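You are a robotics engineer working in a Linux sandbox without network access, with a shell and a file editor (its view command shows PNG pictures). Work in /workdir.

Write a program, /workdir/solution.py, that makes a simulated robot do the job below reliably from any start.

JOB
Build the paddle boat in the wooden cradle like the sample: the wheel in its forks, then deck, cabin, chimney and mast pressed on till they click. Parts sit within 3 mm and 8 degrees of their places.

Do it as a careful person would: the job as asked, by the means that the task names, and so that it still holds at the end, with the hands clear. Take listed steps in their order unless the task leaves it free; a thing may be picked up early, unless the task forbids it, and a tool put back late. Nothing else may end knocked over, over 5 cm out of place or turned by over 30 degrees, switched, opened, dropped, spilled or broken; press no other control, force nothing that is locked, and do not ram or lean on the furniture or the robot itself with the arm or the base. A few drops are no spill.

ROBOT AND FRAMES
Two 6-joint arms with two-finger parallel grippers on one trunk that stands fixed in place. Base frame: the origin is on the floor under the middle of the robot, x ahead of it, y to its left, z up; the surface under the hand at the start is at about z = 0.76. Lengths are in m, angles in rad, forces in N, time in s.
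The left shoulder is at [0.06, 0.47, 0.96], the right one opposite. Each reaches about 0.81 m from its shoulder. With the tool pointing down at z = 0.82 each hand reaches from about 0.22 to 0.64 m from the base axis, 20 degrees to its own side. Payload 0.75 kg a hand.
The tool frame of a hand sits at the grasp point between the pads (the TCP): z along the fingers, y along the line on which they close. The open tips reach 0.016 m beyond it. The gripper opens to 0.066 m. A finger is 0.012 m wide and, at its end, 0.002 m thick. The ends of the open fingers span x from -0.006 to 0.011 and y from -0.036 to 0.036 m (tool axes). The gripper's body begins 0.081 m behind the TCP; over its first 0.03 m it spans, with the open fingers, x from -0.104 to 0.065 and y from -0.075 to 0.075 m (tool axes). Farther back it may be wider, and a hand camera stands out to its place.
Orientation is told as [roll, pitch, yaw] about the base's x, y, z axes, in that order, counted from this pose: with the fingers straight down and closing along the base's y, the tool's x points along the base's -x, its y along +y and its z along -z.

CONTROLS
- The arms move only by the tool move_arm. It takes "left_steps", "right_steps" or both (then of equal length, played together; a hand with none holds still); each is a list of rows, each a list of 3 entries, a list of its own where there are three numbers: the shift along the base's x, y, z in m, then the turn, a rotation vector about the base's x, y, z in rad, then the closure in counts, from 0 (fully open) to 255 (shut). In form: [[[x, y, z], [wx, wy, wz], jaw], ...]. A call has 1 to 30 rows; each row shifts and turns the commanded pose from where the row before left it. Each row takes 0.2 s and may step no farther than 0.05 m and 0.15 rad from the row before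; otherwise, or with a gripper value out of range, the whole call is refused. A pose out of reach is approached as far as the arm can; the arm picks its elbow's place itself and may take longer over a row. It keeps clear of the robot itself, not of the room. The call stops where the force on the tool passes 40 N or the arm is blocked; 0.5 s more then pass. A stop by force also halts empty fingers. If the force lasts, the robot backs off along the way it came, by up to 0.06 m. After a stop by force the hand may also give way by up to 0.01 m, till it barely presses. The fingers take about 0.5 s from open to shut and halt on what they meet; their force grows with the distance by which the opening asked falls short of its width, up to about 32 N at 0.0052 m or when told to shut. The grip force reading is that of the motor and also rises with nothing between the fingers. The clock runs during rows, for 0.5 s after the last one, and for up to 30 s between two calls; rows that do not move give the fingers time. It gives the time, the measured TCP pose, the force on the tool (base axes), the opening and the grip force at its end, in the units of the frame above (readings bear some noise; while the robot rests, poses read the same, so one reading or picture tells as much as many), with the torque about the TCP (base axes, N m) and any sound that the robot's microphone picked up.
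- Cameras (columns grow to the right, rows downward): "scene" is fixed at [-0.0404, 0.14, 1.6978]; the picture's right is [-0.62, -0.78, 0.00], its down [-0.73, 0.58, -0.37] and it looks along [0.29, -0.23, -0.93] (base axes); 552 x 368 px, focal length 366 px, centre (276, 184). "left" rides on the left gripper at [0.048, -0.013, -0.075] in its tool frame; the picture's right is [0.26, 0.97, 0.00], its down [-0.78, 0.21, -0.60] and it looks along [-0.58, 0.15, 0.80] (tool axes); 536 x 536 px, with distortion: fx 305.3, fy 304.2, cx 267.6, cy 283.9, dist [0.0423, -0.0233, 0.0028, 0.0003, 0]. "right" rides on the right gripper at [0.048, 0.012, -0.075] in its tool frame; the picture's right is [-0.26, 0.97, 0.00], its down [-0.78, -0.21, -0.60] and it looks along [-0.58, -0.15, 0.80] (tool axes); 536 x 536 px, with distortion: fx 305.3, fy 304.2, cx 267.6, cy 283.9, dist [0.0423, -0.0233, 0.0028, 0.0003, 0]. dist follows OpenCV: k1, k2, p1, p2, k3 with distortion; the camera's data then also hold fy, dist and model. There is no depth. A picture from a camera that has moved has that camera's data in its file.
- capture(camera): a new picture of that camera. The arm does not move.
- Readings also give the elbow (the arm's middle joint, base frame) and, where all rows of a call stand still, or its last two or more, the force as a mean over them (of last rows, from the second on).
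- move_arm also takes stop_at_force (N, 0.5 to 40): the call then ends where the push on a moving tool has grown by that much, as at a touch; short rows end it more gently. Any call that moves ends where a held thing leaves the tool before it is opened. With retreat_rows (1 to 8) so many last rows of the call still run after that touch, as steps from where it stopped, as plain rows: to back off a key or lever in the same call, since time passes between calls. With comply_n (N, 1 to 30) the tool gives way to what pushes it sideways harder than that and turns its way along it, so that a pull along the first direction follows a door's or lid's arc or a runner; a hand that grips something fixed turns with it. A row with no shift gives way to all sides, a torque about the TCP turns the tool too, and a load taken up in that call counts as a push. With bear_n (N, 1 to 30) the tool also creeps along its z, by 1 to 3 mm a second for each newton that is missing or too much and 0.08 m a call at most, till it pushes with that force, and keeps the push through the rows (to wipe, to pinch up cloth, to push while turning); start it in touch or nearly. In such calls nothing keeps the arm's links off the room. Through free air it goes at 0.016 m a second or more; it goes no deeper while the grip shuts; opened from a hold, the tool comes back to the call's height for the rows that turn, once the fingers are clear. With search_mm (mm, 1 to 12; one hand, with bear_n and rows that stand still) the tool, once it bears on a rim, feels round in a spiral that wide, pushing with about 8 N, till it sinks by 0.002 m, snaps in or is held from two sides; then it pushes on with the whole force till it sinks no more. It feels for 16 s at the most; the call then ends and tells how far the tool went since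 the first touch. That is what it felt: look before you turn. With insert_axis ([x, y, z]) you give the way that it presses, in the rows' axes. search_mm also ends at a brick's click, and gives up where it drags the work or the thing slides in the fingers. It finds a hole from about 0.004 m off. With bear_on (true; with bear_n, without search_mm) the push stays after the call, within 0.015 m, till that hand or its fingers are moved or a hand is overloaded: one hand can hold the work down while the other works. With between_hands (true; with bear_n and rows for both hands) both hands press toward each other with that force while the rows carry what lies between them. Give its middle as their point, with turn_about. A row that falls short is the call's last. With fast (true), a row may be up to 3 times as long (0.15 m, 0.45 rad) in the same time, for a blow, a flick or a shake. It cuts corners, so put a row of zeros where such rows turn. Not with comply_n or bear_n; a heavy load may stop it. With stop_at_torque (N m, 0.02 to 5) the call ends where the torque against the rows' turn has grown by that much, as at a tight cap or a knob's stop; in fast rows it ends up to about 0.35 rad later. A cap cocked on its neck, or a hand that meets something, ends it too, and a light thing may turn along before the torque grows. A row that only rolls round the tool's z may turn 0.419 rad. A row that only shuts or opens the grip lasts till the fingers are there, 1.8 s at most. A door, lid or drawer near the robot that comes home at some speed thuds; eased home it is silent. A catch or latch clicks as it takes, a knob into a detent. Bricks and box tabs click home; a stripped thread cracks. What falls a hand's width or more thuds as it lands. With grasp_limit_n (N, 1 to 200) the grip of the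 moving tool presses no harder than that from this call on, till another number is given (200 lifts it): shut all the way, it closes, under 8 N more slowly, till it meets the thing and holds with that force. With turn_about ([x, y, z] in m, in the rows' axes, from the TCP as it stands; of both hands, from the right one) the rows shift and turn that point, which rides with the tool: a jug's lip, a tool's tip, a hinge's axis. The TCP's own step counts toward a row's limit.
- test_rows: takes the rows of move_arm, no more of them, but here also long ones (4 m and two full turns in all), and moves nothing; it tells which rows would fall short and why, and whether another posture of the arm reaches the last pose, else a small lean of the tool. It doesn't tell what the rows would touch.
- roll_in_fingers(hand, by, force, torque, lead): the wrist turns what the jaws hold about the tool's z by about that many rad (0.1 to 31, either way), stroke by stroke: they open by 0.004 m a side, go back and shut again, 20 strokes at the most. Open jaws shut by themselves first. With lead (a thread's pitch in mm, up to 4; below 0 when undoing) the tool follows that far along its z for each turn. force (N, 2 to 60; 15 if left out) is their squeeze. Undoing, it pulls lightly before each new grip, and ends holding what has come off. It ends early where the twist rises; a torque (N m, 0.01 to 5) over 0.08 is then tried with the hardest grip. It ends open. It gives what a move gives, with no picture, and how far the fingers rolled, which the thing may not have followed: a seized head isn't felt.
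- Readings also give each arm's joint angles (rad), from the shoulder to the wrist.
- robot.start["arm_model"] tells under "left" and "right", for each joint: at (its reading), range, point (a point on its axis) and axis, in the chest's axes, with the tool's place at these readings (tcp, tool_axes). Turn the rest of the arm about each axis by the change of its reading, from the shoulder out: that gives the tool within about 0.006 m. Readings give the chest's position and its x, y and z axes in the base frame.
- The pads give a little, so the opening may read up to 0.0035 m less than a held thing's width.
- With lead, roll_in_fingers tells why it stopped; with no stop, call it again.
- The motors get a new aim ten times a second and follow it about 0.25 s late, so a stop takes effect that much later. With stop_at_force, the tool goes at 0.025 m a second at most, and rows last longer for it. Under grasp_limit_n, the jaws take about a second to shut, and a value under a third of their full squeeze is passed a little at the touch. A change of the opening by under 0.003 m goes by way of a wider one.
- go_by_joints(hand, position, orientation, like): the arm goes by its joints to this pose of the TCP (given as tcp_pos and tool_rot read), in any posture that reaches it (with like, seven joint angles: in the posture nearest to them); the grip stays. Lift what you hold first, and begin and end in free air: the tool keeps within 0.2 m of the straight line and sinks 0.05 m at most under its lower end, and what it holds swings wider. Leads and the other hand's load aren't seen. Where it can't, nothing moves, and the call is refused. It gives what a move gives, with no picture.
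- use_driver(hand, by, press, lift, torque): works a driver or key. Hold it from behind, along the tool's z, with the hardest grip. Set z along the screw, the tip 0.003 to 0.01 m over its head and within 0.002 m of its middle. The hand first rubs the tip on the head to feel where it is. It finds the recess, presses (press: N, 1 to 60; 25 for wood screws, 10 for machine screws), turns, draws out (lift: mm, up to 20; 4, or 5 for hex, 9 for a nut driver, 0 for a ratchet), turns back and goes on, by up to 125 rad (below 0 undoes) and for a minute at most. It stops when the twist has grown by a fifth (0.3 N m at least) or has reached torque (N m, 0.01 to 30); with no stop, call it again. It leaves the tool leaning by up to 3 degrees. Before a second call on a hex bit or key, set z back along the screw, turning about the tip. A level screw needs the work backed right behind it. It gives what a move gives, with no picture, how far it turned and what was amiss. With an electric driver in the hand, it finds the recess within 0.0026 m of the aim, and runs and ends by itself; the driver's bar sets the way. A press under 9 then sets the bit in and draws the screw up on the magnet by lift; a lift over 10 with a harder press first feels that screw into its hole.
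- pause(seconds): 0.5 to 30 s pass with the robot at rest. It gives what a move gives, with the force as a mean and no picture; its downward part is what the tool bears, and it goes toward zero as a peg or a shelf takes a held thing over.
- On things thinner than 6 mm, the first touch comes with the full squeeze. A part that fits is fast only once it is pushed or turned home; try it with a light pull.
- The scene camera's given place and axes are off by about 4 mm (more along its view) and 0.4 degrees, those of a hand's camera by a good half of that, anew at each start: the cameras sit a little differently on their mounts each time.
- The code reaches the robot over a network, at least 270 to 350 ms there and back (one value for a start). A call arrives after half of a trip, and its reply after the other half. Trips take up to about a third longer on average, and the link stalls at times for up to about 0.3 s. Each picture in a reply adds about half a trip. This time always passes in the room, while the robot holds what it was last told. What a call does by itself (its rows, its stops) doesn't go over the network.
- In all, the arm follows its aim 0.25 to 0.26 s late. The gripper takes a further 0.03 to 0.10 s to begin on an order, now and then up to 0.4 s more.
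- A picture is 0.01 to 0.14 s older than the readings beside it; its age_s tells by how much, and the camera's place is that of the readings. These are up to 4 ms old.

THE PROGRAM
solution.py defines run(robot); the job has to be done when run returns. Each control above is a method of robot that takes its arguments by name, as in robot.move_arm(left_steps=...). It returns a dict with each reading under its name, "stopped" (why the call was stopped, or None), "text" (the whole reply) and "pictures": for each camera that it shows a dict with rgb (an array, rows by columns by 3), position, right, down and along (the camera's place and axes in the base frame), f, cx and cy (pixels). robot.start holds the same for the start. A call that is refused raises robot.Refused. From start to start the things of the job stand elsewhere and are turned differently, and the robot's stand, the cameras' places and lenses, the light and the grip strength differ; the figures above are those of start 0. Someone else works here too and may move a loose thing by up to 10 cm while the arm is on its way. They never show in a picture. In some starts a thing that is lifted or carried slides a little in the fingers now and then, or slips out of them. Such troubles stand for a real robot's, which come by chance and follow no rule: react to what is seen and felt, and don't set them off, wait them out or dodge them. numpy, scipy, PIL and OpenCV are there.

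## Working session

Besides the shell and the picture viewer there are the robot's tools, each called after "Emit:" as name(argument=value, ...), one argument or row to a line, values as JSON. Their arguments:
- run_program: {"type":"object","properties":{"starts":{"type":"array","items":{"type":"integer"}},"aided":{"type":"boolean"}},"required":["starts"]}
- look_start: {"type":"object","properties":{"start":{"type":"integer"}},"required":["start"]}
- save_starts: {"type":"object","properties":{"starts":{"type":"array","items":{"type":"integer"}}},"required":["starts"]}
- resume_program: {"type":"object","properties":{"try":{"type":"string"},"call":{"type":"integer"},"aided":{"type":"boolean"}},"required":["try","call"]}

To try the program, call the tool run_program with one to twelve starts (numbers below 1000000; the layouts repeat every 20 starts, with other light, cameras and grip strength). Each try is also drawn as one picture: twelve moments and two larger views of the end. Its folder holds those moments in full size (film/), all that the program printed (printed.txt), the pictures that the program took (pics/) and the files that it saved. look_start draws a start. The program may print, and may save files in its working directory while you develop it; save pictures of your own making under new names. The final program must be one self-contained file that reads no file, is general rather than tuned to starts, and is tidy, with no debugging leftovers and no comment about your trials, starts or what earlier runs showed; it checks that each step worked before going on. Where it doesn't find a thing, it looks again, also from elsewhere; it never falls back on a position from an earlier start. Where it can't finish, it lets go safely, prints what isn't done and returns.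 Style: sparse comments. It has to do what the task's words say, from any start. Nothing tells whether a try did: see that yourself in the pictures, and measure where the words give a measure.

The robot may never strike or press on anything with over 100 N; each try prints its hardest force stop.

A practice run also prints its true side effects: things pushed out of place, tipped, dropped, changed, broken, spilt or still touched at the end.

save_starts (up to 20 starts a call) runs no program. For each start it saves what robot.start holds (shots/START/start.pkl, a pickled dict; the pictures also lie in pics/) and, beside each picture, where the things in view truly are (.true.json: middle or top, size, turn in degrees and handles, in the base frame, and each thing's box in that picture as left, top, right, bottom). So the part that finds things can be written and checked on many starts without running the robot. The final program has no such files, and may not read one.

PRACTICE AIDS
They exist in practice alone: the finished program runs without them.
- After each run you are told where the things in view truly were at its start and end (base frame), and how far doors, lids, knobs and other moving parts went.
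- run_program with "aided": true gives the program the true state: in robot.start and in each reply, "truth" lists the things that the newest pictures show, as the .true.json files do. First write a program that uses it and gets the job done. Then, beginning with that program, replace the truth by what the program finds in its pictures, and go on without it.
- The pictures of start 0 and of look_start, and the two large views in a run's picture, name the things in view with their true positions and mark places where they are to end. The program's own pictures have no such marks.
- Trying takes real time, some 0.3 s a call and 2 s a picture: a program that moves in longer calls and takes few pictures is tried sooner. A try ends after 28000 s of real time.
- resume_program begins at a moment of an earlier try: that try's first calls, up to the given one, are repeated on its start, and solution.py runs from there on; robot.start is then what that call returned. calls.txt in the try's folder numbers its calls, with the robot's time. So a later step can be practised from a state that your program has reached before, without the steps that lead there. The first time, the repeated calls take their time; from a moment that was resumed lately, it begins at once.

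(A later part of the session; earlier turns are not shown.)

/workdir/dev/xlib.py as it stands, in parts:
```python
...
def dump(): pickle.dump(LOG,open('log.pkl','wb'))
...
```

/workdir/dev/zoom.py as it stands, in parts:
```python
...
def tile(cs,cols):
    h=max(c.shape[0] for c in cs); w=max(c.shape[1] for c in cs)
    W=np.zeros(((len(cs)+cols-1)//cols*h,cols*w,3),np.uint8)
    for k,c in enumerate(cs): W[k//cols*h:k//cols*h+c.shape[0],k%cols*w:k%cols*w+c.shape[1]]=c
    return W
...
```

View /workdir/pics/z.png

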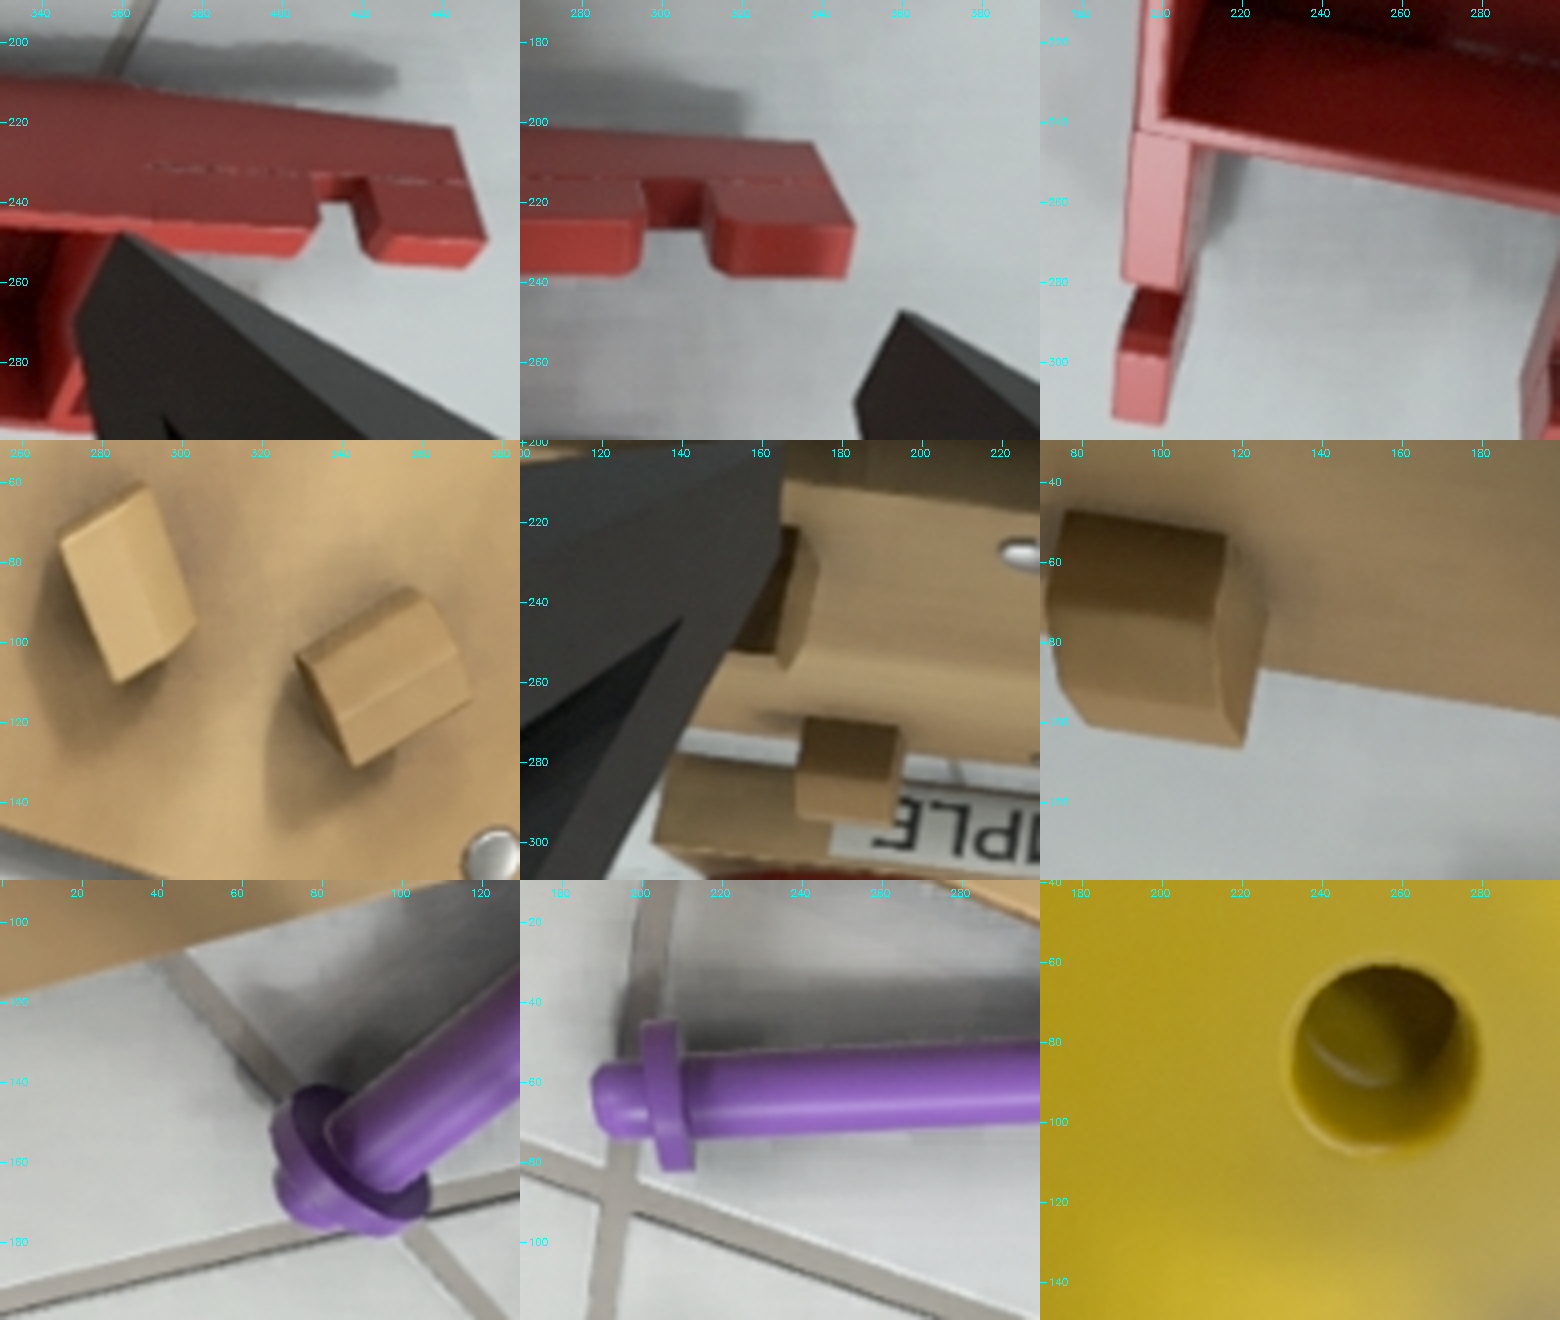

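```bash
mkdir -p /workdir/src; cd /workdir; cat > src/a_geom.py <<'E'
"""Builds the paddle boat in its cradle. Lengths are in mm, poses are 4 x 4 matrices."""
import cv2
import numpy as np
from scipy.optimize import least_squares
from scipy.spatial import ConvexHull
from scipy.spatial.transform import Rotation

cv2.setNumThreads(1)
UP = np.array([0.0, 0.0, 1.0])
DEG = np.pi / 180


# ---------------------------------------------------------------- poses

def rot(v):
    return cv2.Rodrigues(np.asarray(v, float))[0]


def rotvec(R):
    return Rotation.from_matrix(R[:3, :3]).as_rotvec()


def rot_x(a):
    return rot([a, 0, 0])


def rot_y(a):
    return rot([0, a, 0])


def rot_z(a):
    return rot([0, 0, a])


def pose(R=None, p=(0, 0, 0)):
    T = np.eye(4)
    if R is not None:
        T[:3, :3] = R
    T[:3, 3] = p
    return T


def shift(x=0.0, y=0.0, z=0.0):
    return pose(None, (x, y, z))


def inv(T):
    return pose(T[:3, :3].T, -T[:3, :3].T @ T[:3, 3])


def apply(T, P):
    return np.asarray(P, float) @ T[:3, :3].T + T[:3, 3]


def unit(v):
    v = np.asarray(v, float)
    return v / np.maximum(np.linalg.norm(v, axis=-1, keepdims=True), 1e-12)


def norm(v):
    return float(np.linalg.norm(v))


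def wrap(a):
    return (a + np.pi) % (2 * np.pi) - np.pi


def heading(T):
    return float(np.arctan2(T[1, 0], T[0, 0]))


def angle_between(a, b):
    return float(np.arccos(np.clip(unit(a) @ unit(b), -1, 1)))


def turn_onto(a, b):
    """The least rotation that takes direction a to direction b."""
    axis = np.cross(a, b)
    if norm(axis) < 1e-9:
        axis = np.cross(a, [0.3, 0.5, 0.8])
    return rot(unit(axis) * angle_between(a, b))


def nudged(T, d):
    """T shifted by d[:3] and turned about its own origin by d[3:], in the outer frame's axes."""
    return pose(rot(d[3:6]) @ T[:3, :3], T[:3, 3] + d[:3])


def gap(A, B):
    """The nudge that takes B to A."""
    return np.r_[A[:3, 3] - B[:3, 3], rotvec(A[:3, :3] @ B[:3, :3].T)]


# ---------------------------------------------------------------- shapes

class Solid:
    """A convex piece of a part, with its sharp edges."""

    def __init__(self, corners, colour, edges=None):
        self.corners = np.asarray(corners, float)
        self.colour = colour
        self.cone = None
        eq = ConvexHull(self.corners).equations
        self.planes = eq[np.unique(np.round(eq, 4) + 0.0, axis=0, return_index=True)[1]]
        self.edges = np.zeros((0, 2, 3)) if edges is None else np.asarray(edges, float)

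    def moved(self, T):
        out = Solid(apply(T, self.corners), self.colour, apply(T, self.edges))
        if self.cone:
            out.cone = (T @ self.cone[0],) + self.cone[1:]
        return out


def loop_edges(ring):
    return np.stack([ring, np.roll(ring, -1, 0)], 1)


def loft(lower, upper, colour):
    lower, upper = np.asarray(lower, float), np.asarray(upper, float)
    edges = np.concatenate([loop_edges(lower), loop_edges(upper), np.stack([lower, upper], 1)])
    return Solid(np.r_[lower, upper], colour, edges)


def at_height(outline, z):
    return np.c_[np.asarray(outline, float), np.full(len(outline), float(z))]


def prism(outline, z0, z1, colour):
    return loft(at_height(outline, z0), at_height(outline, z1), colour)


def rectangle(x0, x1, y0, y1):
    return np.array([[x0, y0], [x1, y0], [x1, y1], [x0, y1]], float)


def box(x0, x1, y0, y1, z0, z1, colour):
    return prism(rectangle(x0, x1, y0, y1), z0, z1, colour)


def circle(r, x=0.0, y=0.0, n=24):
    a = np.arange(n) * 2 * np.pi / n
    return np.c_[x + r * np.cos(a), y + r * np.sin(a)]


def ring_edges(r, z, x=0.0, y=0.0, n=24):
    return loop_edges(at_height(circle(r / np.cos(np.pi / n), x, y, n), z))


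def cylinder(r, z0, z1, colour, r1=None):
    r1 = r if r1 is None else r1
    n = 32 if r > 12 else 20
    corners = np.r_[at_height(circle(r, n=16), z0), at_height(circle(r1, n=16), z1)]
    out = Solid(corners, colour, np.r_[ring_edges(r, z0, n=n), ring_edges(r1, z1, n=n)])
    out.cone = (np.eye(4), r, z0, r1, z1)
    return out


class Shape:
    """A union of convex solids with marks (flat edges on its faces), sampled along its edges."""

    def __init__(self, solids, marks=(), step=2.0, like=None):
        self.solids, self.marks, self.step = list(solids), list(marks), step
        most = max(len(s.planes) for s in self.solids)
        self.planes = np.array([np.r_[s.planes, np.repeat(s.planes[:1], most - len(s.planes), 0)]
                                for s in self.solids], np.float32)
        self.corners = np.concatenate([s.corners for s in self.solids])
        self.middle = (self.corners.min(0) + self.corners.max(0)) / 2
        groups = [(s.edges, s.colour) for s in self.solids] + self.marks
        edges = np.concatenate([e for e, _ in groups])
        length = np.linalg.norm(edges[:, 1] - edges[:, 0], axis=1)
        self.counts = like.counts if like else np.maximum(1, np.round(length / step)).astype(int)
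        index = np.repeat(np.arange(len(edges)), self.counts)
        share = np.concatenate([(np.arange(c) + 0.5) / c for c in self.counts])[:, None]
        points = edges[index, 0] * (1 - share) + edges[index, 1] * share
        along = unit(edges[index, 1] - edges[index, 0])
        colour = np.concatenate([[c] * len(e) for e, c in groups])[index]
        flat = index >= sum(len(s.edges) for s in self.solids)
        self.keep = like.keep if like else flat | self.is_sharp(points, along)
        self.points, self.along = points[self.keep], along[self.keep]
        self.colour, self.flat = colour[self.keep], flat[self.keep]
        self.cones = [s for s in self.solids if s.cone]
        self.cone_counts = like.cone_counts if like else [
            max(1, int(abs(s.cone[4] - s.cone[2]) / step * 1.3)) for s in self.cones]

    def depth(self, P):
        """About how far each point lies outside the shape; below zero within it."""
        P = np.asarray(P, np.float32)
        return ((self.planes[..., :3] @ P.T) + self.planes[..., 3:]).max(1).min(0)

    def is_sharp(self, points, along):
        a = unit(np.cross(along, [0.31, 0.53, 0.79]))
        b = np.cross(along, a)
        turns = (np.arange(24) + 0.37) * np.pi / 12
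        filled = np.mean([self.depth(points + 0.6 * (np.cos(t) * a + np.sin(t) * b)) < 0.02 for t in turns], 0)
        return (filled < 0.44) | ((filled > 0.6) & (filled < 0.9))

    def samples(self, eye):
        """Points on the edges and on the round pieces' outlines as seen from eye."""
        points, along, colour = [self.points], [self.along], [self.colour]
        for s, n in zip(self.cones, self.cone_counts):
            T, r0, z0, r1, z1 = s.cone
            e = apply(inv(T), eye)
            share = (np.arange(n) + 0.5) / n
            reach = (r0 + (r1 - r0) * (e[2] - z0) / (z1 - z0)) / max(np.hypot(e[0], e[1]), 1e-6)
            for side in (-1, 1):
                a = np.arctan2(e[1], e[0]) + side * np.arccos(np.clip(reach, -1, 1))
                d = np.array([np.cos(a), np.sin(a), 0])
                p0, p1 = apply(T, d * r0 + UP * z0), apply(T, d * r1 + UP * z1)
                points.append(p0 + share[:, None] * (p1 - p0))
                along.append(np.tile(unit(p1 - p0), (n, 1)))
                colour.append(np.full(n, s.colour))
        return np.concatenate(points), np.concatenate(along), np.concatenate(colour)

    def first_hit(self, eye, targets, shrink=0.0):
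        """For rays from eye: the share of the way to each target at which the shape is met, and its solid."""
        d = (targets - eye).astype(np.float32)
        start = (self.planes[..., :3] @ eye.astype(np.float32) + self.planes[..., 3] + shrink)[..., None]
        rate = self.planes[..., :3] @ d.T
        rate[np.abs(rate) < 1e-6] = 1e-6
        t = -start / rate
        enter = np.where(rate < 0, t, 0).max(1)
        leave = np.where(rate > 0, t, 1e6).min(1)
        enter[enter >= leave] = np.inf
        return enter.min(0), enter.argmin(0)

    def moved(self, T):
        return [s.moved(T) for s in self.solids], [(apply(T, e), c) for e, c in self.marks]


def joined(items, step=2.0):
    """One shape of several, each given with its pose."""
    solids, marks = [], []
    for shape, T in items:
        s, m = shape.moved(T)
        solids += s
        marks += m
    return Shape(solids, marks, step)
E
cat > src/c_view.py <<'E'


# ---------------------------------------------------------------- pictures

def ramp(x, lo, hi):
    return np.clip((x - lo) / (hi - lo), 0, 1)


class View:
    """One picture with its camera."""

    def __init__(self, picture):
        self.f = np.array([picture["f"], picture.get("fy", picture["f"])], float)
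        self.centre = np.array([picture["cx"], picture["cy"]], float)
        self.dist = np.array(picture.get("dist", np.zeros(5)), float)
        axes = np.array([picture["right"], picture["down"], picture["along"]], float).T
        u, _, vt = np.linalg.svd(axes)
        self.given = pose(u @ vt, 1000 * np.array(picture["position"], float))
        self.pose = self.given
        self.raw = np.asarray(picture["rgb"])[..., :3]
        self.height, self.width = self.raw.shape[:2]
        self.rgb = self.balanced(self.raw.astype(np.float32))
        self.smooth = cv2.GaussianBlur(self.rgb, (0, 0), 0.7)
        self.hsv = cv2.cvtColor(self.smooth / 255, cv2.COLOR_RGB2HSV)
        self.maps = {}
        self.blind = np.zeros((self.height, self.width), np.uint8)

    @staticmethod
    def balanced(rgb):
        few = rgb[::4, ::4].reshape(-1, 3)
        top, low = few.max(1), few.min(1)
        pale = few[(top - low < 0.25 * top) & (top < 250) & (top > 90)]
        if len(pale) < 200:
            return rgb
        white = np.median(pale[pale.sum(1) >= np.median(pale.sum(1))], 0)
        return rgb * (white.mean() / white).astype(np.float32)

    def likeness(self, colour):
        """How much each pixel looks like this colour, from 0 to 1."""
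        if colour not in self.maps:
            h, s, v = self.hsv[..., 0], self.hsv[..., 1], self.hsv[..., 2]
            if colour == BLACK:
                out = ramp(-v, -0.45, -0.33) * ramp(-s * v, -0.09, -0.05)
            else:
                hue, below, above, sat = HUES[colour]
                d = (h - hue + 180) % 360 - 180
                out = (ramp(d, -below - 3, -below + 3) * ramp(-d, -above - 3, -above + 3)
                       * ramp(s, sat - 0.08, sat + 0.08) * ramp(s * v, 0.035, 0.07))
            self.maps[colour] = out.astype(np.float32)
        return self.maps[colour]

    def project(self, P):
        """Pixels of points given in the camera's frame."""
        z = np.maximum(P[..., 2], 1.0)
        x, y = np.clip(P[..., 0] / z, -1.6, 1.6), np.clip(P[..., 1] / z, -1.6, 1.6)
        k1, k2, p1, p2 = self.dist[:4]
        r2 = x * x + y * y
        near = np.minimum(r2, 2.0)
        k = 1 + k1 * near + k2 * near * near
        return np.stack([x * k + 2 * p1 * x * y + p2 * (r2 + 2 * x * x),
                         y * k + p1 * (r2 + 2 * y * y) + 2 * p2 * x * y], -1) * self.f + self.centre

    def rays(self, pixels):
        K = np.array([[self.f[0], 0, self.centre[0]], [0, self.f[1], self.centre[1]], [0, 0, 1]])
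        xy = cv2.undistortPoints(np.asarray(pixels, float).reshape(-1, 1, 2), K, self.dist).reshape(-1, 2)
        return np.c_[xy, np.ones(len(xy))]

    def on_level(self, pixels, z):
        """Where the pixels' rays meet the level z."""
        d = self.rays(pixels) @ self.pose[:3, :3].T
        return self.pose[:3, 3] + d * ((z - self.pose[2, 3]) / np.minimum(d[:, 2], -1e-3))[:, None]

    def pixels(self, P):
        return self.project(apply(inv(self.pose), P))

    def within(self, uv, margin=3):
        return ((uv[..., 0] > margin) & (uv[..., 0] < self.width - 1 - margin)
                & (uv[..., 1] > margin) & (uv[..., 1] < self.height - 1 - margin))

    def mask(self, shape, T, scale=1.0, colour=None):
        """The outline of a shape whose pose in the camera's frame is T, filled."""
        out = np.zeros((int(self.height * scale), int(self.width * scale)), np.uint8)
        for s in shape.solids:
            P = apply(T, s.corners)
            if P[:, 2].max() > 5 and colour in (None, s.colour):
                uv = (self.project(P) + 0.5) * scale - 0.5
                cv2.fillConvexPoly(out, cv2.convexHull(np.round(uv * 8).astype(np.int32)), 1, shift=3)
        return out


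def sample(image, uv):
    uv = uv.astype(np.float32)
    return cv2.remap(image, uv[..., 0], uv[..., 1], cv2.INTER_LINEAR, borderMode=cv2.BORDER_REPLICATE)


class Outline:
    """The edge points of a shape that a view shows, for a pose T in the camera's frame."""

    def __init__(self, view, shape, T, others=()):
        self.view = view
        eye = inv(T)[:3, 3]
        points, along, colour = shape.samples(eye)
        P = apply(T, points)
        uv = view.project(P)
        index = np.flatnonzero((P[:, 2] > 15) & view.within(uv))
        if len(index):
            index = index[view.blind[uv[index, 1].astype(int), uv[index, 0].astype(int)] == 0]
        if len(index):
            index = index[shape.first_hit(eye, points[index], 0.12)[0] > 1 - 0.7 / P[index, 2]]
        self.count_free = len(index)
        for other, To in others:
            if len(index):
                back = inv(To)
                index = index[other.first_hit(back[:3, 3], apply(back, P[index]), -0.3)[0] > 1 - 2.5 / P[index, 2]]
        across = np.cross(along[index], unit(points[index] - eye))
        index, across = (a[np.linalg.norm(across, axis=1) > 0.25] for a in (index, across))
        self.index, self.points = index, points[index]
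        self.colour = colour[index]
        self.rim = np.zeros(len(index), bool)
        self.normal = np.zeros((len(index), 2))
        self.uv = uv[index]
        if not len(index):
            return
        across = unit(across) * (1.5 * P[index, 2] / view.f[0])[:, None]
        colours = np.array([s.colour for s in shape.solids])
        sides = []
        for sign in (1, -1):
            t, which = shape.first_hit(eye, self.points + sign * across)
            sides.append(np.where(np.isfinite(t), colours[which], -1))
        flip = (sides[0] == self.colour) & (sides[1] != self.colour)
        self.rim = (sides[0] == self.colour) != (sides[1] == self.colour)
        self.open = self.rim & (np.minimum(sides[0], sides[1]) < 0)
        across[flip] *= -1
        tangent = unit(view.project(apply(T, self.points + 0.2 * along[index])) - self.uv)
        self.normal = np.c_[-tangent[:, 1], tangent[:, 0]]
        outward = view.project(apply(T, self.points + across)) - self.uv
        self.normal *= np.sign((self.normal * outward).sum(1) + 1e-9)[:, None]

    def match(self, reach, inner=True):
        """Seeks each point's edge along its normal. Sets the places found and their weights."""
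        view, n = self.view, len(self.index)
        self.found, self.weight, self.offset = self.uv.copy(), np.zeros(n), np.zeros(n)
        if not n:
            return self
        pitch = 0.5 if reach < 6 else 1.0
        s = np.arange(-reach - 3, reach + 3.01, pitch)
        line = self.uv[:, None] + s[None, :, None] * self.normal[:, None]
        side = np.c_[-self.normal[:, 1], self.normal[:, 0]][:, None]
        rgb = sum(sample(view.smooth, line + k * side) for k in (-1.2, 0, 1.2)) / 3
        like = np.zeros((n, len(s)), np.float32)
        for c in np.unique(self.colour):
            like[self.colour == c] = sample(view.likeness(c), line[self.colour == c])
        hidden = sample(view.blind, line).astype(bool) | ~view.within(line, 0)
        a, b = int(round(1 / pitch)), int(round(2.5 / pitch))
        mid = slice(b, len(s) - b)
        slope = np.linalg.norm(np.roll(rgb, -a, 1) - np.roll(rgb, a, 1), axis=2)
        peak = ((slope >= np.roll(slope, 1, 1)) & (slope > np.roll(slope, -1, 1)))[:, mid]
        inside, outside = like[:, :-2 * b], like[:, 2 * b:]
        level = slope[:, mid] / (12 + 0.15 * np.linalg.norm(rgb[:, mid], axis=2))
        strength = np.minimum(level, 1.0)
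        rim = strength * np.clip(inside - outside + 0.15 * inside, 0, 1) * (0.8 + 0.05 * np.minimum(level, 4))
        crease = 0.5 * strength * np.maximum(inside, outside) * (level > 0.2) * inner
        score = np.where(self.rim[:, None], rim, crease) * peak * ~hidden[:, mid] * (np.abs(s[mid]) <= reach)
        best = (score * np.exp(-0.5 * (s[mid] / (0.7 * reach)) ** 2)).argmax(1)
        rows = np.arange(n)
        lo, top, hi = (slope[rows, best + b + k] for k in (-1, 0, 1))
        self.offset = s[best + b] + pitch * np.clip(0.5 * (lo - hi) / np.minimum(lo - 2 * top + hi, -1e-6), -1, 1)
        self.found = self.uv + self.offset[:, None] * self.normal
        self.weight = np.where(score[rows, best] > 0.08, score[rows, best], 0)
        return self

    def misses(self, T):
        return ((self.view.project(apply(T, self.points)) - self.found) * self.normal).sum(1)

    def slopes(self, T):
        """How the misses change with a nudge of T."""
        P = apply(T, self.points)
        g = np.stack([((self.view.project(P + 0.01 * e) - self.view.project(P)) * self.normal).sum(1) / 0.01
                      for e in np.eye(3)], 1)
        return np.c_[g, np.cross(P - T[:3, 3], g)]


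class Fit:
    """A shape's pose in a camera's frame, drawn onto the picture's edges.

    firm is the 6 x 6 inverse covariance of the first guess (or of anchor), for nudges in the camera's axes.
    """

    def __init__(self, view, shape, T, firm, reaches=(12, 6, 3, 2), others=(), anchor=None):
        anchor = T if anchor is None else anchor
        swell = 0.0
        self.info = np.zeros((6, 6))
        for reach in reaches:
            line = Outline(view, shape, T, others).match(reach, inner=reach < 5)
            if np.count_nonzero(line.weight) < 6:
                break
            for k in range(4):
                r = line.misses(T) + swell * line.rim
                scale = max(0.45, reach / (2.0 + k))
                w = line.weight / (1 + (r / scale) ** 2) ** 2 / max(0.7, reach / 3) ** 2
                J = np.c_[line.slopes(T), line.rim]
                H = J.T @ (J * w[:, None])
                H[6, 6] += 1 / 0.25 ** 2
                g = J.T @ (w * r)
                g[6] += swell / 0.25 ** 2
                self.info = H[:6, :6] - np.outer(H[:6, 6], H[6, :6]) / H[6, 6]
                H[:6, :6] += firm
                g[:6] += firm @ gap(T, anchor)
                d = -np.linalg.solve(H + 1e-9 * np.eye(7), g)
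                T, swell = nudged(T, d), swell + d[6]
        self.T, self.swell = T, swell
        self.line = line = Outline(view, shape, T, others).match(2.5)
        hit = (line.weight > 0.15) & (np.abs(line.offset - swell * line.rim) < 1.2)
        self.count = int((hit & line.rim).sum())
        self.share = self.count / max(int(line.rim.sum()), 1)
E
cat > src/b_parts.py <<'E'


# ---------------------------------------------------------------- the parts

RED, GREEN, YELLOW, BLUE, ORANGE, PURPLE, WOOD, BLACK = range(8)
# hue, its spread below and above, least saturation
HUES = {RED: (0, 22, 11, 0.25), GREEN: (135, 35, 28, 0.3), YELLOW: (51, 9, 16, 0.42), BLUE: (218, 17, 20, 0.35),
        ORANGE: (20, 10, 7, 0.45), PURPLE: (272, 25, 28, 0.2), WOOD: (34, 9, 9, 0.28)}
E
cat > dev/models.py <<'E'
import sys; sys.path.insert(0,'/workdir/dev')
from core import *
def inset(poly,d):
    poly=np.asarray(poly,float); e=unit(np.roll(poly,-1,0)-poly); n=np.c_[-e[:,1],e[:,0]]
    m=np.roll(n,1,0); return poly+d*(n+m)/(1+(n*m).sum(1))[:,None]
def outline(p): return np.array([[p['xt'],-p['w']],[p['x1'],-p['w']],[p['x2'],-p['w2']],[p['xb'],0],[p['x2'],p['w2']],[p['x1'],p['w']],[p['xt'],p['w']]])
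HULL=dict(xt=-38,x1=40,x2=64,w2=16,xb=79.5,w=27,h=28,wall=2.5,floor=3,fz=8,fw=5,xs=-63,sw=3.5,sz=19,xe=-79.5,ch=1.0)
def hull(p,like=None):
    o=outline(p); i=inset(o,p['wall']); S=[prism(o,0,p['floor'],RED)]
    for k in range(7):
        j=(k+1)%7; S.append(prism([o[k],o[j],i[j],i[k]],p['floor'],p['h'],RED))
    for sg in(1,-1):
        y0,y1=sg*p['w'],sg*(p['w']-p['fw'])
        S.append(box(p['xe'],p['xt'],y0,y1,p['fz'],p['sz'],RED))
        for xa,xb,d in((p['xe'],p['xs']-p['sw'],-1),(p['xt'],p['xs']+p['sw'],1)):
            pr=[(xa,p['sz']),(xb,p['sz']),(xb,p['h']-p['ch']),(xb+d*p['ch'],p['h']),(xa,p['h'])]
            S.append(loft([(x,y0,z) for x,z in pr],[(x,y1,z) for x,z in pr],RED))
    return Shape(S,step=2.5,like=like)
DECK=dict(xt=-38,x1=40,x2=64,w2=16,xb=79.5,w=27,t=5,fw=5,xe=-79.5,xc=-21,rc=4.5,xm=47,rm=3.6,xq=8,qx=10,qy=9,lip=3.0,lz=8,rt=5)
def deck(p,like=None):
    # origin on the top face
    o=outline(p); S=[prism(o,-p['t'],0,YELLOW),prism(inset(o,p['lip']),-p['t']-p['lz'],-p['t'],YELLOW)]
    for sg in(1,-1): S.append(box(p['xe'],p['xt'],sg*p['w'],sg*(p['w']-p['fw']),-p['rt'],0,YELLOW))
    M=[(ring_edges(p['rc'],0,p['xc']),YELLOW),(ring_edges(p['rm'],0,p['xm']),YELLOW),(loop_edges(at_height(rectangle(p['xq']-p['qx'],p['xq']+p['qx'],-p['qy'],p['qy']),0)),YELLOW)]
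    return Shape(S,M,step=2.5,like=like)
WHEEL=dict(r=18.7,z0=15.5,z1=17.5,ra=2.5,za=28,rh=5,zh=20)
def wheel(p,like=None):
    S=[]
    for sg in(1,-1):
        S+=[cylinder(p['r'],sg*p['z0'],sg*p['z1'],GREEN),cylinder(p['rh'],sg*p['z1'],sg*p['zh'],GREEN),cylinder(p['ra'],sg*p['zh'],sg*p['za'],GREEN)]
    core=cylinder(p['r']*0.86,-p['z0'],p['z0'],GREEN); core.edges=core.edges[:0]; core.cone=None
    return Shape(S+[core],step=1.5,like=like)
CABIN=dict(x=18,y=16,h=27,rx=20,ry=18,rh=30,px=9,py=8,pz=5.5)
def cabin(p,like=None):
    return Shape([box(-p['x'],p['x'],-p['y'],p['y'],0,p['h'],BLUE),box(-p['rx'],p['rx'],-p['ry'],p['ry'],p['h'],p['rh'],BLUE),box(-p['px'],p['px'],-p['py'],p['py'],-p['pz'],0,BLUE)],step=1.5,like=like)
CHIM=dict(r=8.5,h=30,rc=9.5,hc=38,rp=4,pz=5.5)
def chimney(p,like=None):
    return Shape([cylinder(p['r'],0,p['h'],ORANGE),cylinder(p['rc'],p['h'],p['hc'],BLACK),cylinder(p['rp'],-p['pz'],0,ORANGE)],step=1.5,like=like)
MAST=dict(r=3,h=60.5,rc=5.5,hc=2.5,rp=2.8,pz=5.5,f0=41,f1=58,fx=26.5,fz=49.5,ft=0.8)
def mast(p,like=None):
    tri=[(0,p['f0']),(-p['fx'],p['fz']),(0,p['f1'])]
    return Shape([cylinder(p['r'],p['hc'],p['h'],PURPLE),cylinder(p['rc'],0,p['hc'],PURPLE),cylinder(p['rp'],-p['pz'],0,PURPLE),
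      loft([(x,-p['ft'],z) for x,z in tri],[(x,p['ft'],z) for x,z in tri],PURPLE)],step=1.5,like=like)
E
cat > dev/core.py <<'E'
import glob,os,pickle
for _f in sorted(glob.glob('/workdir/src/*.py')):
    exec(compile(open(_f).read(),_f,'exec'))
from zoom import tile
def draw(view,shape,T,others=(),reach=2.5,s=3,pad=15,size=None,box=None):
    line=Outline(view,shape,T,others).match(reach)
    uv=line.uv if len(line.uv) else np.array([[268.,284]])
    lo=np.maximum(uv.min(0)-pad,0).astype(int); hi=np.minimum(uv.max(0)+pad,[view.width,view.height]).astype(int)
    if box is not None: lo,hi=np.array(box[:2]),np.array(box[2:])
    if size: s=size/max(hi-lo)
    im=np.ascontiguousarray(view.raw[lo[1]:hi[1],lo[0]:hi[0]])
    im=cv2.resize(im,None,fx=s,fy=s,interpolation=cv2.INTER_CUBIC)
    for u,r,w,o in zip(line.uv,line.rim,line.weight,line.offset):
        q=(u-lo+.5)*s-.5
        good=w>0.1 and abs(o)<1.2
        col=((0,255,255) if r else (255,255,255)) if good else ((255,0,255) if r else (0,0,0))
        cv2.circle(im,(int(q[0]*4),int(q[1]*4)),4,col,-1,cv2.LINE_AA,2)
    return im
def save(ims,cols,name='/workdir/pics/z.png'): cv2.imwrite(name,tile(ims,cols)[...,::-1])
def firm(t,r): return np.diag(1/np.r_[np.ones(3)*t,np.ones(3)*r*DEG]**2)
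E
cat > dev/fit1.py <<'E'
from models import *
L=pickle.load(open('/workdir/runs/004_start2/log.pkl','rb'))
def world(l,name):
    t=[t for t in l['truth'] if name in t['name']][0]
    return np.array(t['centre'])*1000,t['yaw']*DEG
def blind(v):
    m=(v.likeness(BLACK)>0.5).astype(np.uint8); m[:170]=0
    m=cv2.morphologyEx(m,cv2.MORPH_OPEN,np.ones((3,3)))
    n,lab=cv2.connectedComponents(m)
    k=np.zeros_like(m)
    for u,w in((20,400),(500,500),(60,300),(480,350),(500,250)):
        if lab[w,u]: k|=lab==lab[w,u]
    v.blind=cv2.dilate(k,np.ones((7,7)))
def centre(v,shape,T,col):
    like=v.likeness(col)*(v.blind==0)
    m=v.mask(shape,T,colour=col).astype(np.float32)
    ys,xs=np.nonzero(m); x0,x1,y0,y1=xs.min(),xs.max()+1,ys.min(),ys.max()+1
    sc=np.pad((2*like-1)*(v.blind==0),50).astype(np.float32)[y0:y1+100,x0:x1+100]
    c=cv2.matchTemplate(sc,m[y0:y1,x0:x1],cv2.TM_CCORR); dy,dx=np.unravel_index(c.argmax(),c.shape)
    u=np.array([xs.mean(),ys.mean()]); r=v.rays([u,u+[dx-50,dy-50]])
    return pose(turn_onto(r[0],r[1]))@T
def setup(idx,name,shape,z,col,R=None,f=firm(8,4)):
    out=[]
    for i in idx:
        v=View(L[i]['pic']); blind(v); p,a=world(L[i],name)
        W=pose(rot_z(a),[p[0],p[1],z]) if R is None else R(p,a)
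        T=centre(v,shape,inv(v.pose)@W,col)
        F=Fit(v,shape,T,f,(20,12,8,6,4)); out.append([v,F.T,i])
    return out
def joint(views,build,p,free,reaches=(6,4,4,3,3,2,2),sig=3.0,verbose=True,inner=True):
    p=dict(p); n=len(free); sw=np.zeros(len(views))
    for reach in reaches:
        s=build(p); ds=[build({**p,k:p[k]+0.02},s) for k in free]
        N=n+7*len(views); Js=[];rs=[];ws=[]
        for j,(v,T,_) in enumerate(views):
            ln=Outline(v,s,T).match(reach,inner); eye=inv(T)[:3,3]
            if not len(ln.index): continue
            r=ln.misses(T)+sw[j]*ln.rim; J=np.zeros((len(r),N)); J[:,n+7*j:n+7*j+6]=ln.slopes(T); J[:,n+7*j+6]=ln.rim
            for k,d in enumerate(ds):
                J[:,k]=((v.project(apply(T,d.samples(eye)[0][ln.index]))-ln.uv)*ln.normal).sum(1)/0.02
            Js.append(J);rs.append(r);ws.append(ln.weight)
        J=np.concatenate(Js);r=np.concatenate(rs);w0=np.concatenate(ws); d=np.zeros(N)
        P=np.r_[np.ones(n)/sig**2,np.tile(np.r_[np.ones(3)/25,np.ones(3)/0.05**2,1/0.15**2],len(views))]
        for it in range(5):
            e=r+J@d; w=w0/(1+(e/max(0.6,reach/2))**2)**2*2
            g=J.T@(w*r); g[n+6::7]+=sw/0.15**2
            H=J.T@(J*w[:,None])+np.diag(P); d=-np.linalg.solve(H,g)
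        for k,key in enumerate(free): p[key]+=d[k]
        for j,vv in enumerate(views): vv[1]=nudged(vv[1],d[n+7*j:n+7*j+6]); sw[j]+=d[n+7*j+6]
    sd=np.sqrt(np.diag(np.linalg.inv(H)))
    if verbose:
        print(' '.join(f'{k}={p[k]:.2f}({sd[i]:.2f})' for i,k in enumerate(free))); print('rms',np.sqrt((w*e*e).sum()/w.sum()).round(2),'swell',sw.round(2))
    return p
if __name__=='__main__':
    V=setup(range(16),'hull',hull(HULL),760,RED)
    p=joint(V,hull,HULL,[k for k in HULL if k not in('xb','xe')],(10,8,6,6,4,4,3,3,2,2))
    s=hull(p); save([draw(v,s,T,size=500) for v,T,i in V if i in(0,2,5,6,8,9)],3)
    pickle.dump(([(T,i) for v,T,i in V],p),open('/workdir/dev/hull.pkl','wb'))
E
cd dev; time python3 fit1.py
```

```text
xt=-40.47(0.05) x1=34.63(0.18) x2=60.92(0.19) w2=17.78(0.10) w=26.92(0.03) h=22.48(0.13) wall=2.66(0.02) floor=0.06(0.12) fz=3.04(0.16) fw=5.74(0.03) xs=-63.66(0.04) sw=3.39(0.04) sz=13.16(0.17) ch=1.61(0.06)
rms 0.31 swell [-0.07  0.17 -0.   -0.11  0.05 -0.06 -0.14 -0.02  0.04 -0.06  0.03  0.04
  0.04 -0.06 -0.01 -0.03]
real	0m4.915s
user	0m5.728s
sys	0m0.552s
```

View /workdir/pics/z.png

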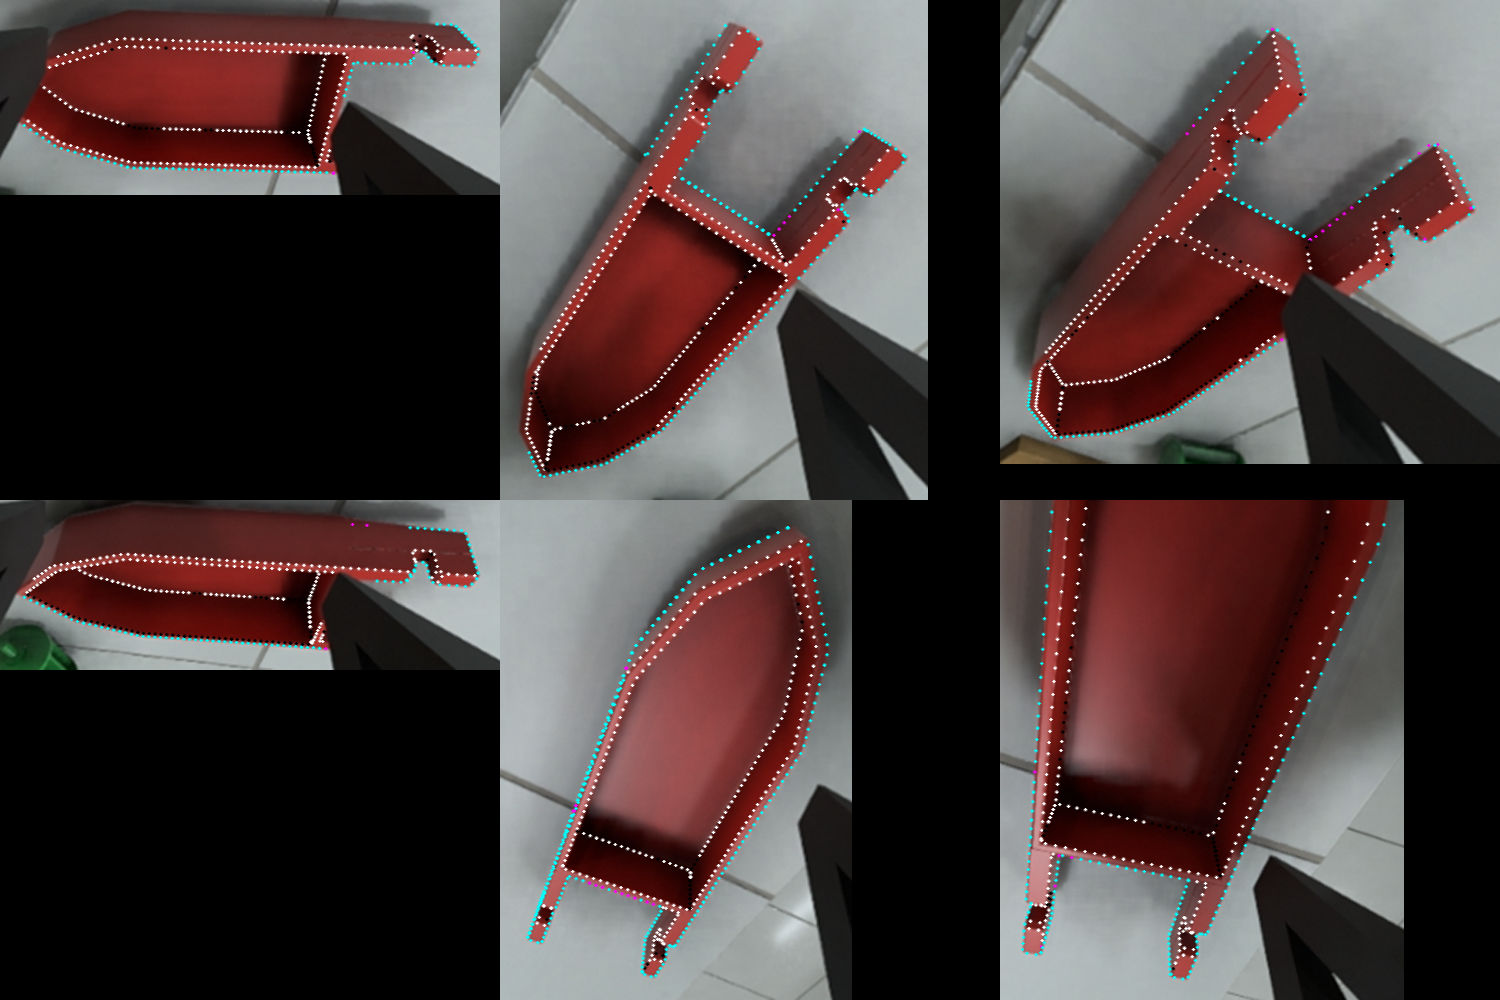

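```bash
cd /workdir/dev; python3 - <<'E'
import re
s=open('models.py').read()
a=s.index("HULL=dict"); b=s.index("    for sg in(1,-1):\n        y0")
s=s[:a]+'''HULL=dict(xt=-40.5,x1=34.6,x2=61,w2=17.8,xb=79.5,w=27,h=28,wall=2.66,floor=4,fz=8.5,fw=5.75,xs=-63.6,sw=3.4,sz=18.7,xe=-79.5,ch=1.5,bx1=34,bx2=58,bw2=17,bxb=75,bw=26.9,bxt=-40.5)
def hull(p,like=None):
    o=outline(p); i=inset(o,p['wall']); ob=outline({k[1:]:v for k,v in p.items() if k[0]=='b'}); f=p['floor']/p['h']; om=ob+(o-ob)*f; im=inset(om,p['wall'])
    S=[loft(at_height(ob,0),at_height(om,p['floor']),RED)]
    for k in range(7):
        j=(k+1)%7; S.append(loft(at_height([om[k],om[j],im[j],im[k]],p['floor']),at_height([o[k],o[j],i[j],i[k]],p['h']),RED))
'''+s[b:]
open('models.py','w').write(s)
E
cat > fit2.py <<'E'
from fit1 import *
V=setup(range(16),'hull',hull(HULL),760,RED)
p=joint(V,hull,HULL,[k for k in HULL if k not in('xb','xe','floor','h')],(8,6,6,4,4,3))
p=joint(V,hull,p,[k for k in HULL if k not in('xb','xe')],(3,3,2,2))
s=hull(p); ims=[draw(v,s,T,size=500) for v,T,i in V if i in(5,6,7)]
pickle.dump(([(T,i) for v,T,i in V],p),open('/workdir/dev/hull.pkl','wb'))
D={**DECK,'xt':-40.5,'x1':34.6,'x2':61,'w2':17.8,'fw':5.75}
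V=setup(range(35,43),'deck',deck(D),773,YELLOW)
p=joint(V,deck,D,[k for k in D if k not in('xb','xe','lz','lip')],(12,10,8,6,6,4,4,3,3,2,2))
s=deck(p); ims+=[draw(v,s,T,size=500) for v,T,i in V if i in(37,40,42)]
pickle.dump(([(T,i) for v,T,i in V],p),open('/workdir/dev/deck.pkl','wb'))
save(ims,3)
E
python3 fit2.py
```

```text
xt=-40.41(0.05) x1=34.68(0.18) x2=61.11(0.21) w2=17.72(0.11) w=26.92(0.03) wall=2.59(0.02) fz=8.10(0.10) fw=5.79(0.03) xs=-63.64(0.04) sw=3.35(0.03) sz=18.64(0.11) ch=1.62(0.06) bx1=36.69(0.48) bx2=60.28(0.45) bw2=18.10(0.31) bxb=80.26(0.21) bw=26.88(0.05) bxt=-39.39(0.07)
rms 0.45 swell [-0.13  0.18 -0.07 -0.06  0.03 -0.26 -0.54 -0.17  0.09 -0.07 -0.04 -0.1
 -0.05 -0.21 -0.08 -0.2 ]
xt=-40.47(0.06) x1=34.54(0.20) x2=60.96(0.23) w2=17.76(0.12) w=26.91(0.03) h=23.10(0.19) wall=2.67(0.02) floor=1.16(0.24) fz=3.74(0.21) fw=5.75(0.03) xs=-63.68(0.04) sw=3.40(0.04) sz=13.80(0.22) ch=1.60(0.06) bx1=34.67(0.48) bx2=60.87(0.37) bw2=17.63(0.25) bxb=79.47(0.20) bw=26.49(0.06) bxt=-40.19(0.08)
rms 0.31 swell [-0.06  0.17  0.05 -0.01  0.05 -0.11 -0.13 -0.05  0.08 -0.05 -0.02 -0.03
 -0.01 -0.09 -0.02 -0.04]
xt=-41.41(0.10) x1=34.29(0.19) x2=60.55(0.18) w2=18.13(0.10) w=27.11(0.04) t=0.07(0.05) fw=5.69(0.06) xc=-26.54(0.13) rc=4.60(0.05) xm=48.41(0.11) rm=3.65(0.05) xq=9.85(0.12) qx=10.81(0.06) qy=8.79(0.06) rt=4.90(0.13)
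rms 0.22 swell [-0.03 -0.14 -0.01  0.08  0.02  0.01  0.16 -0.05]
```

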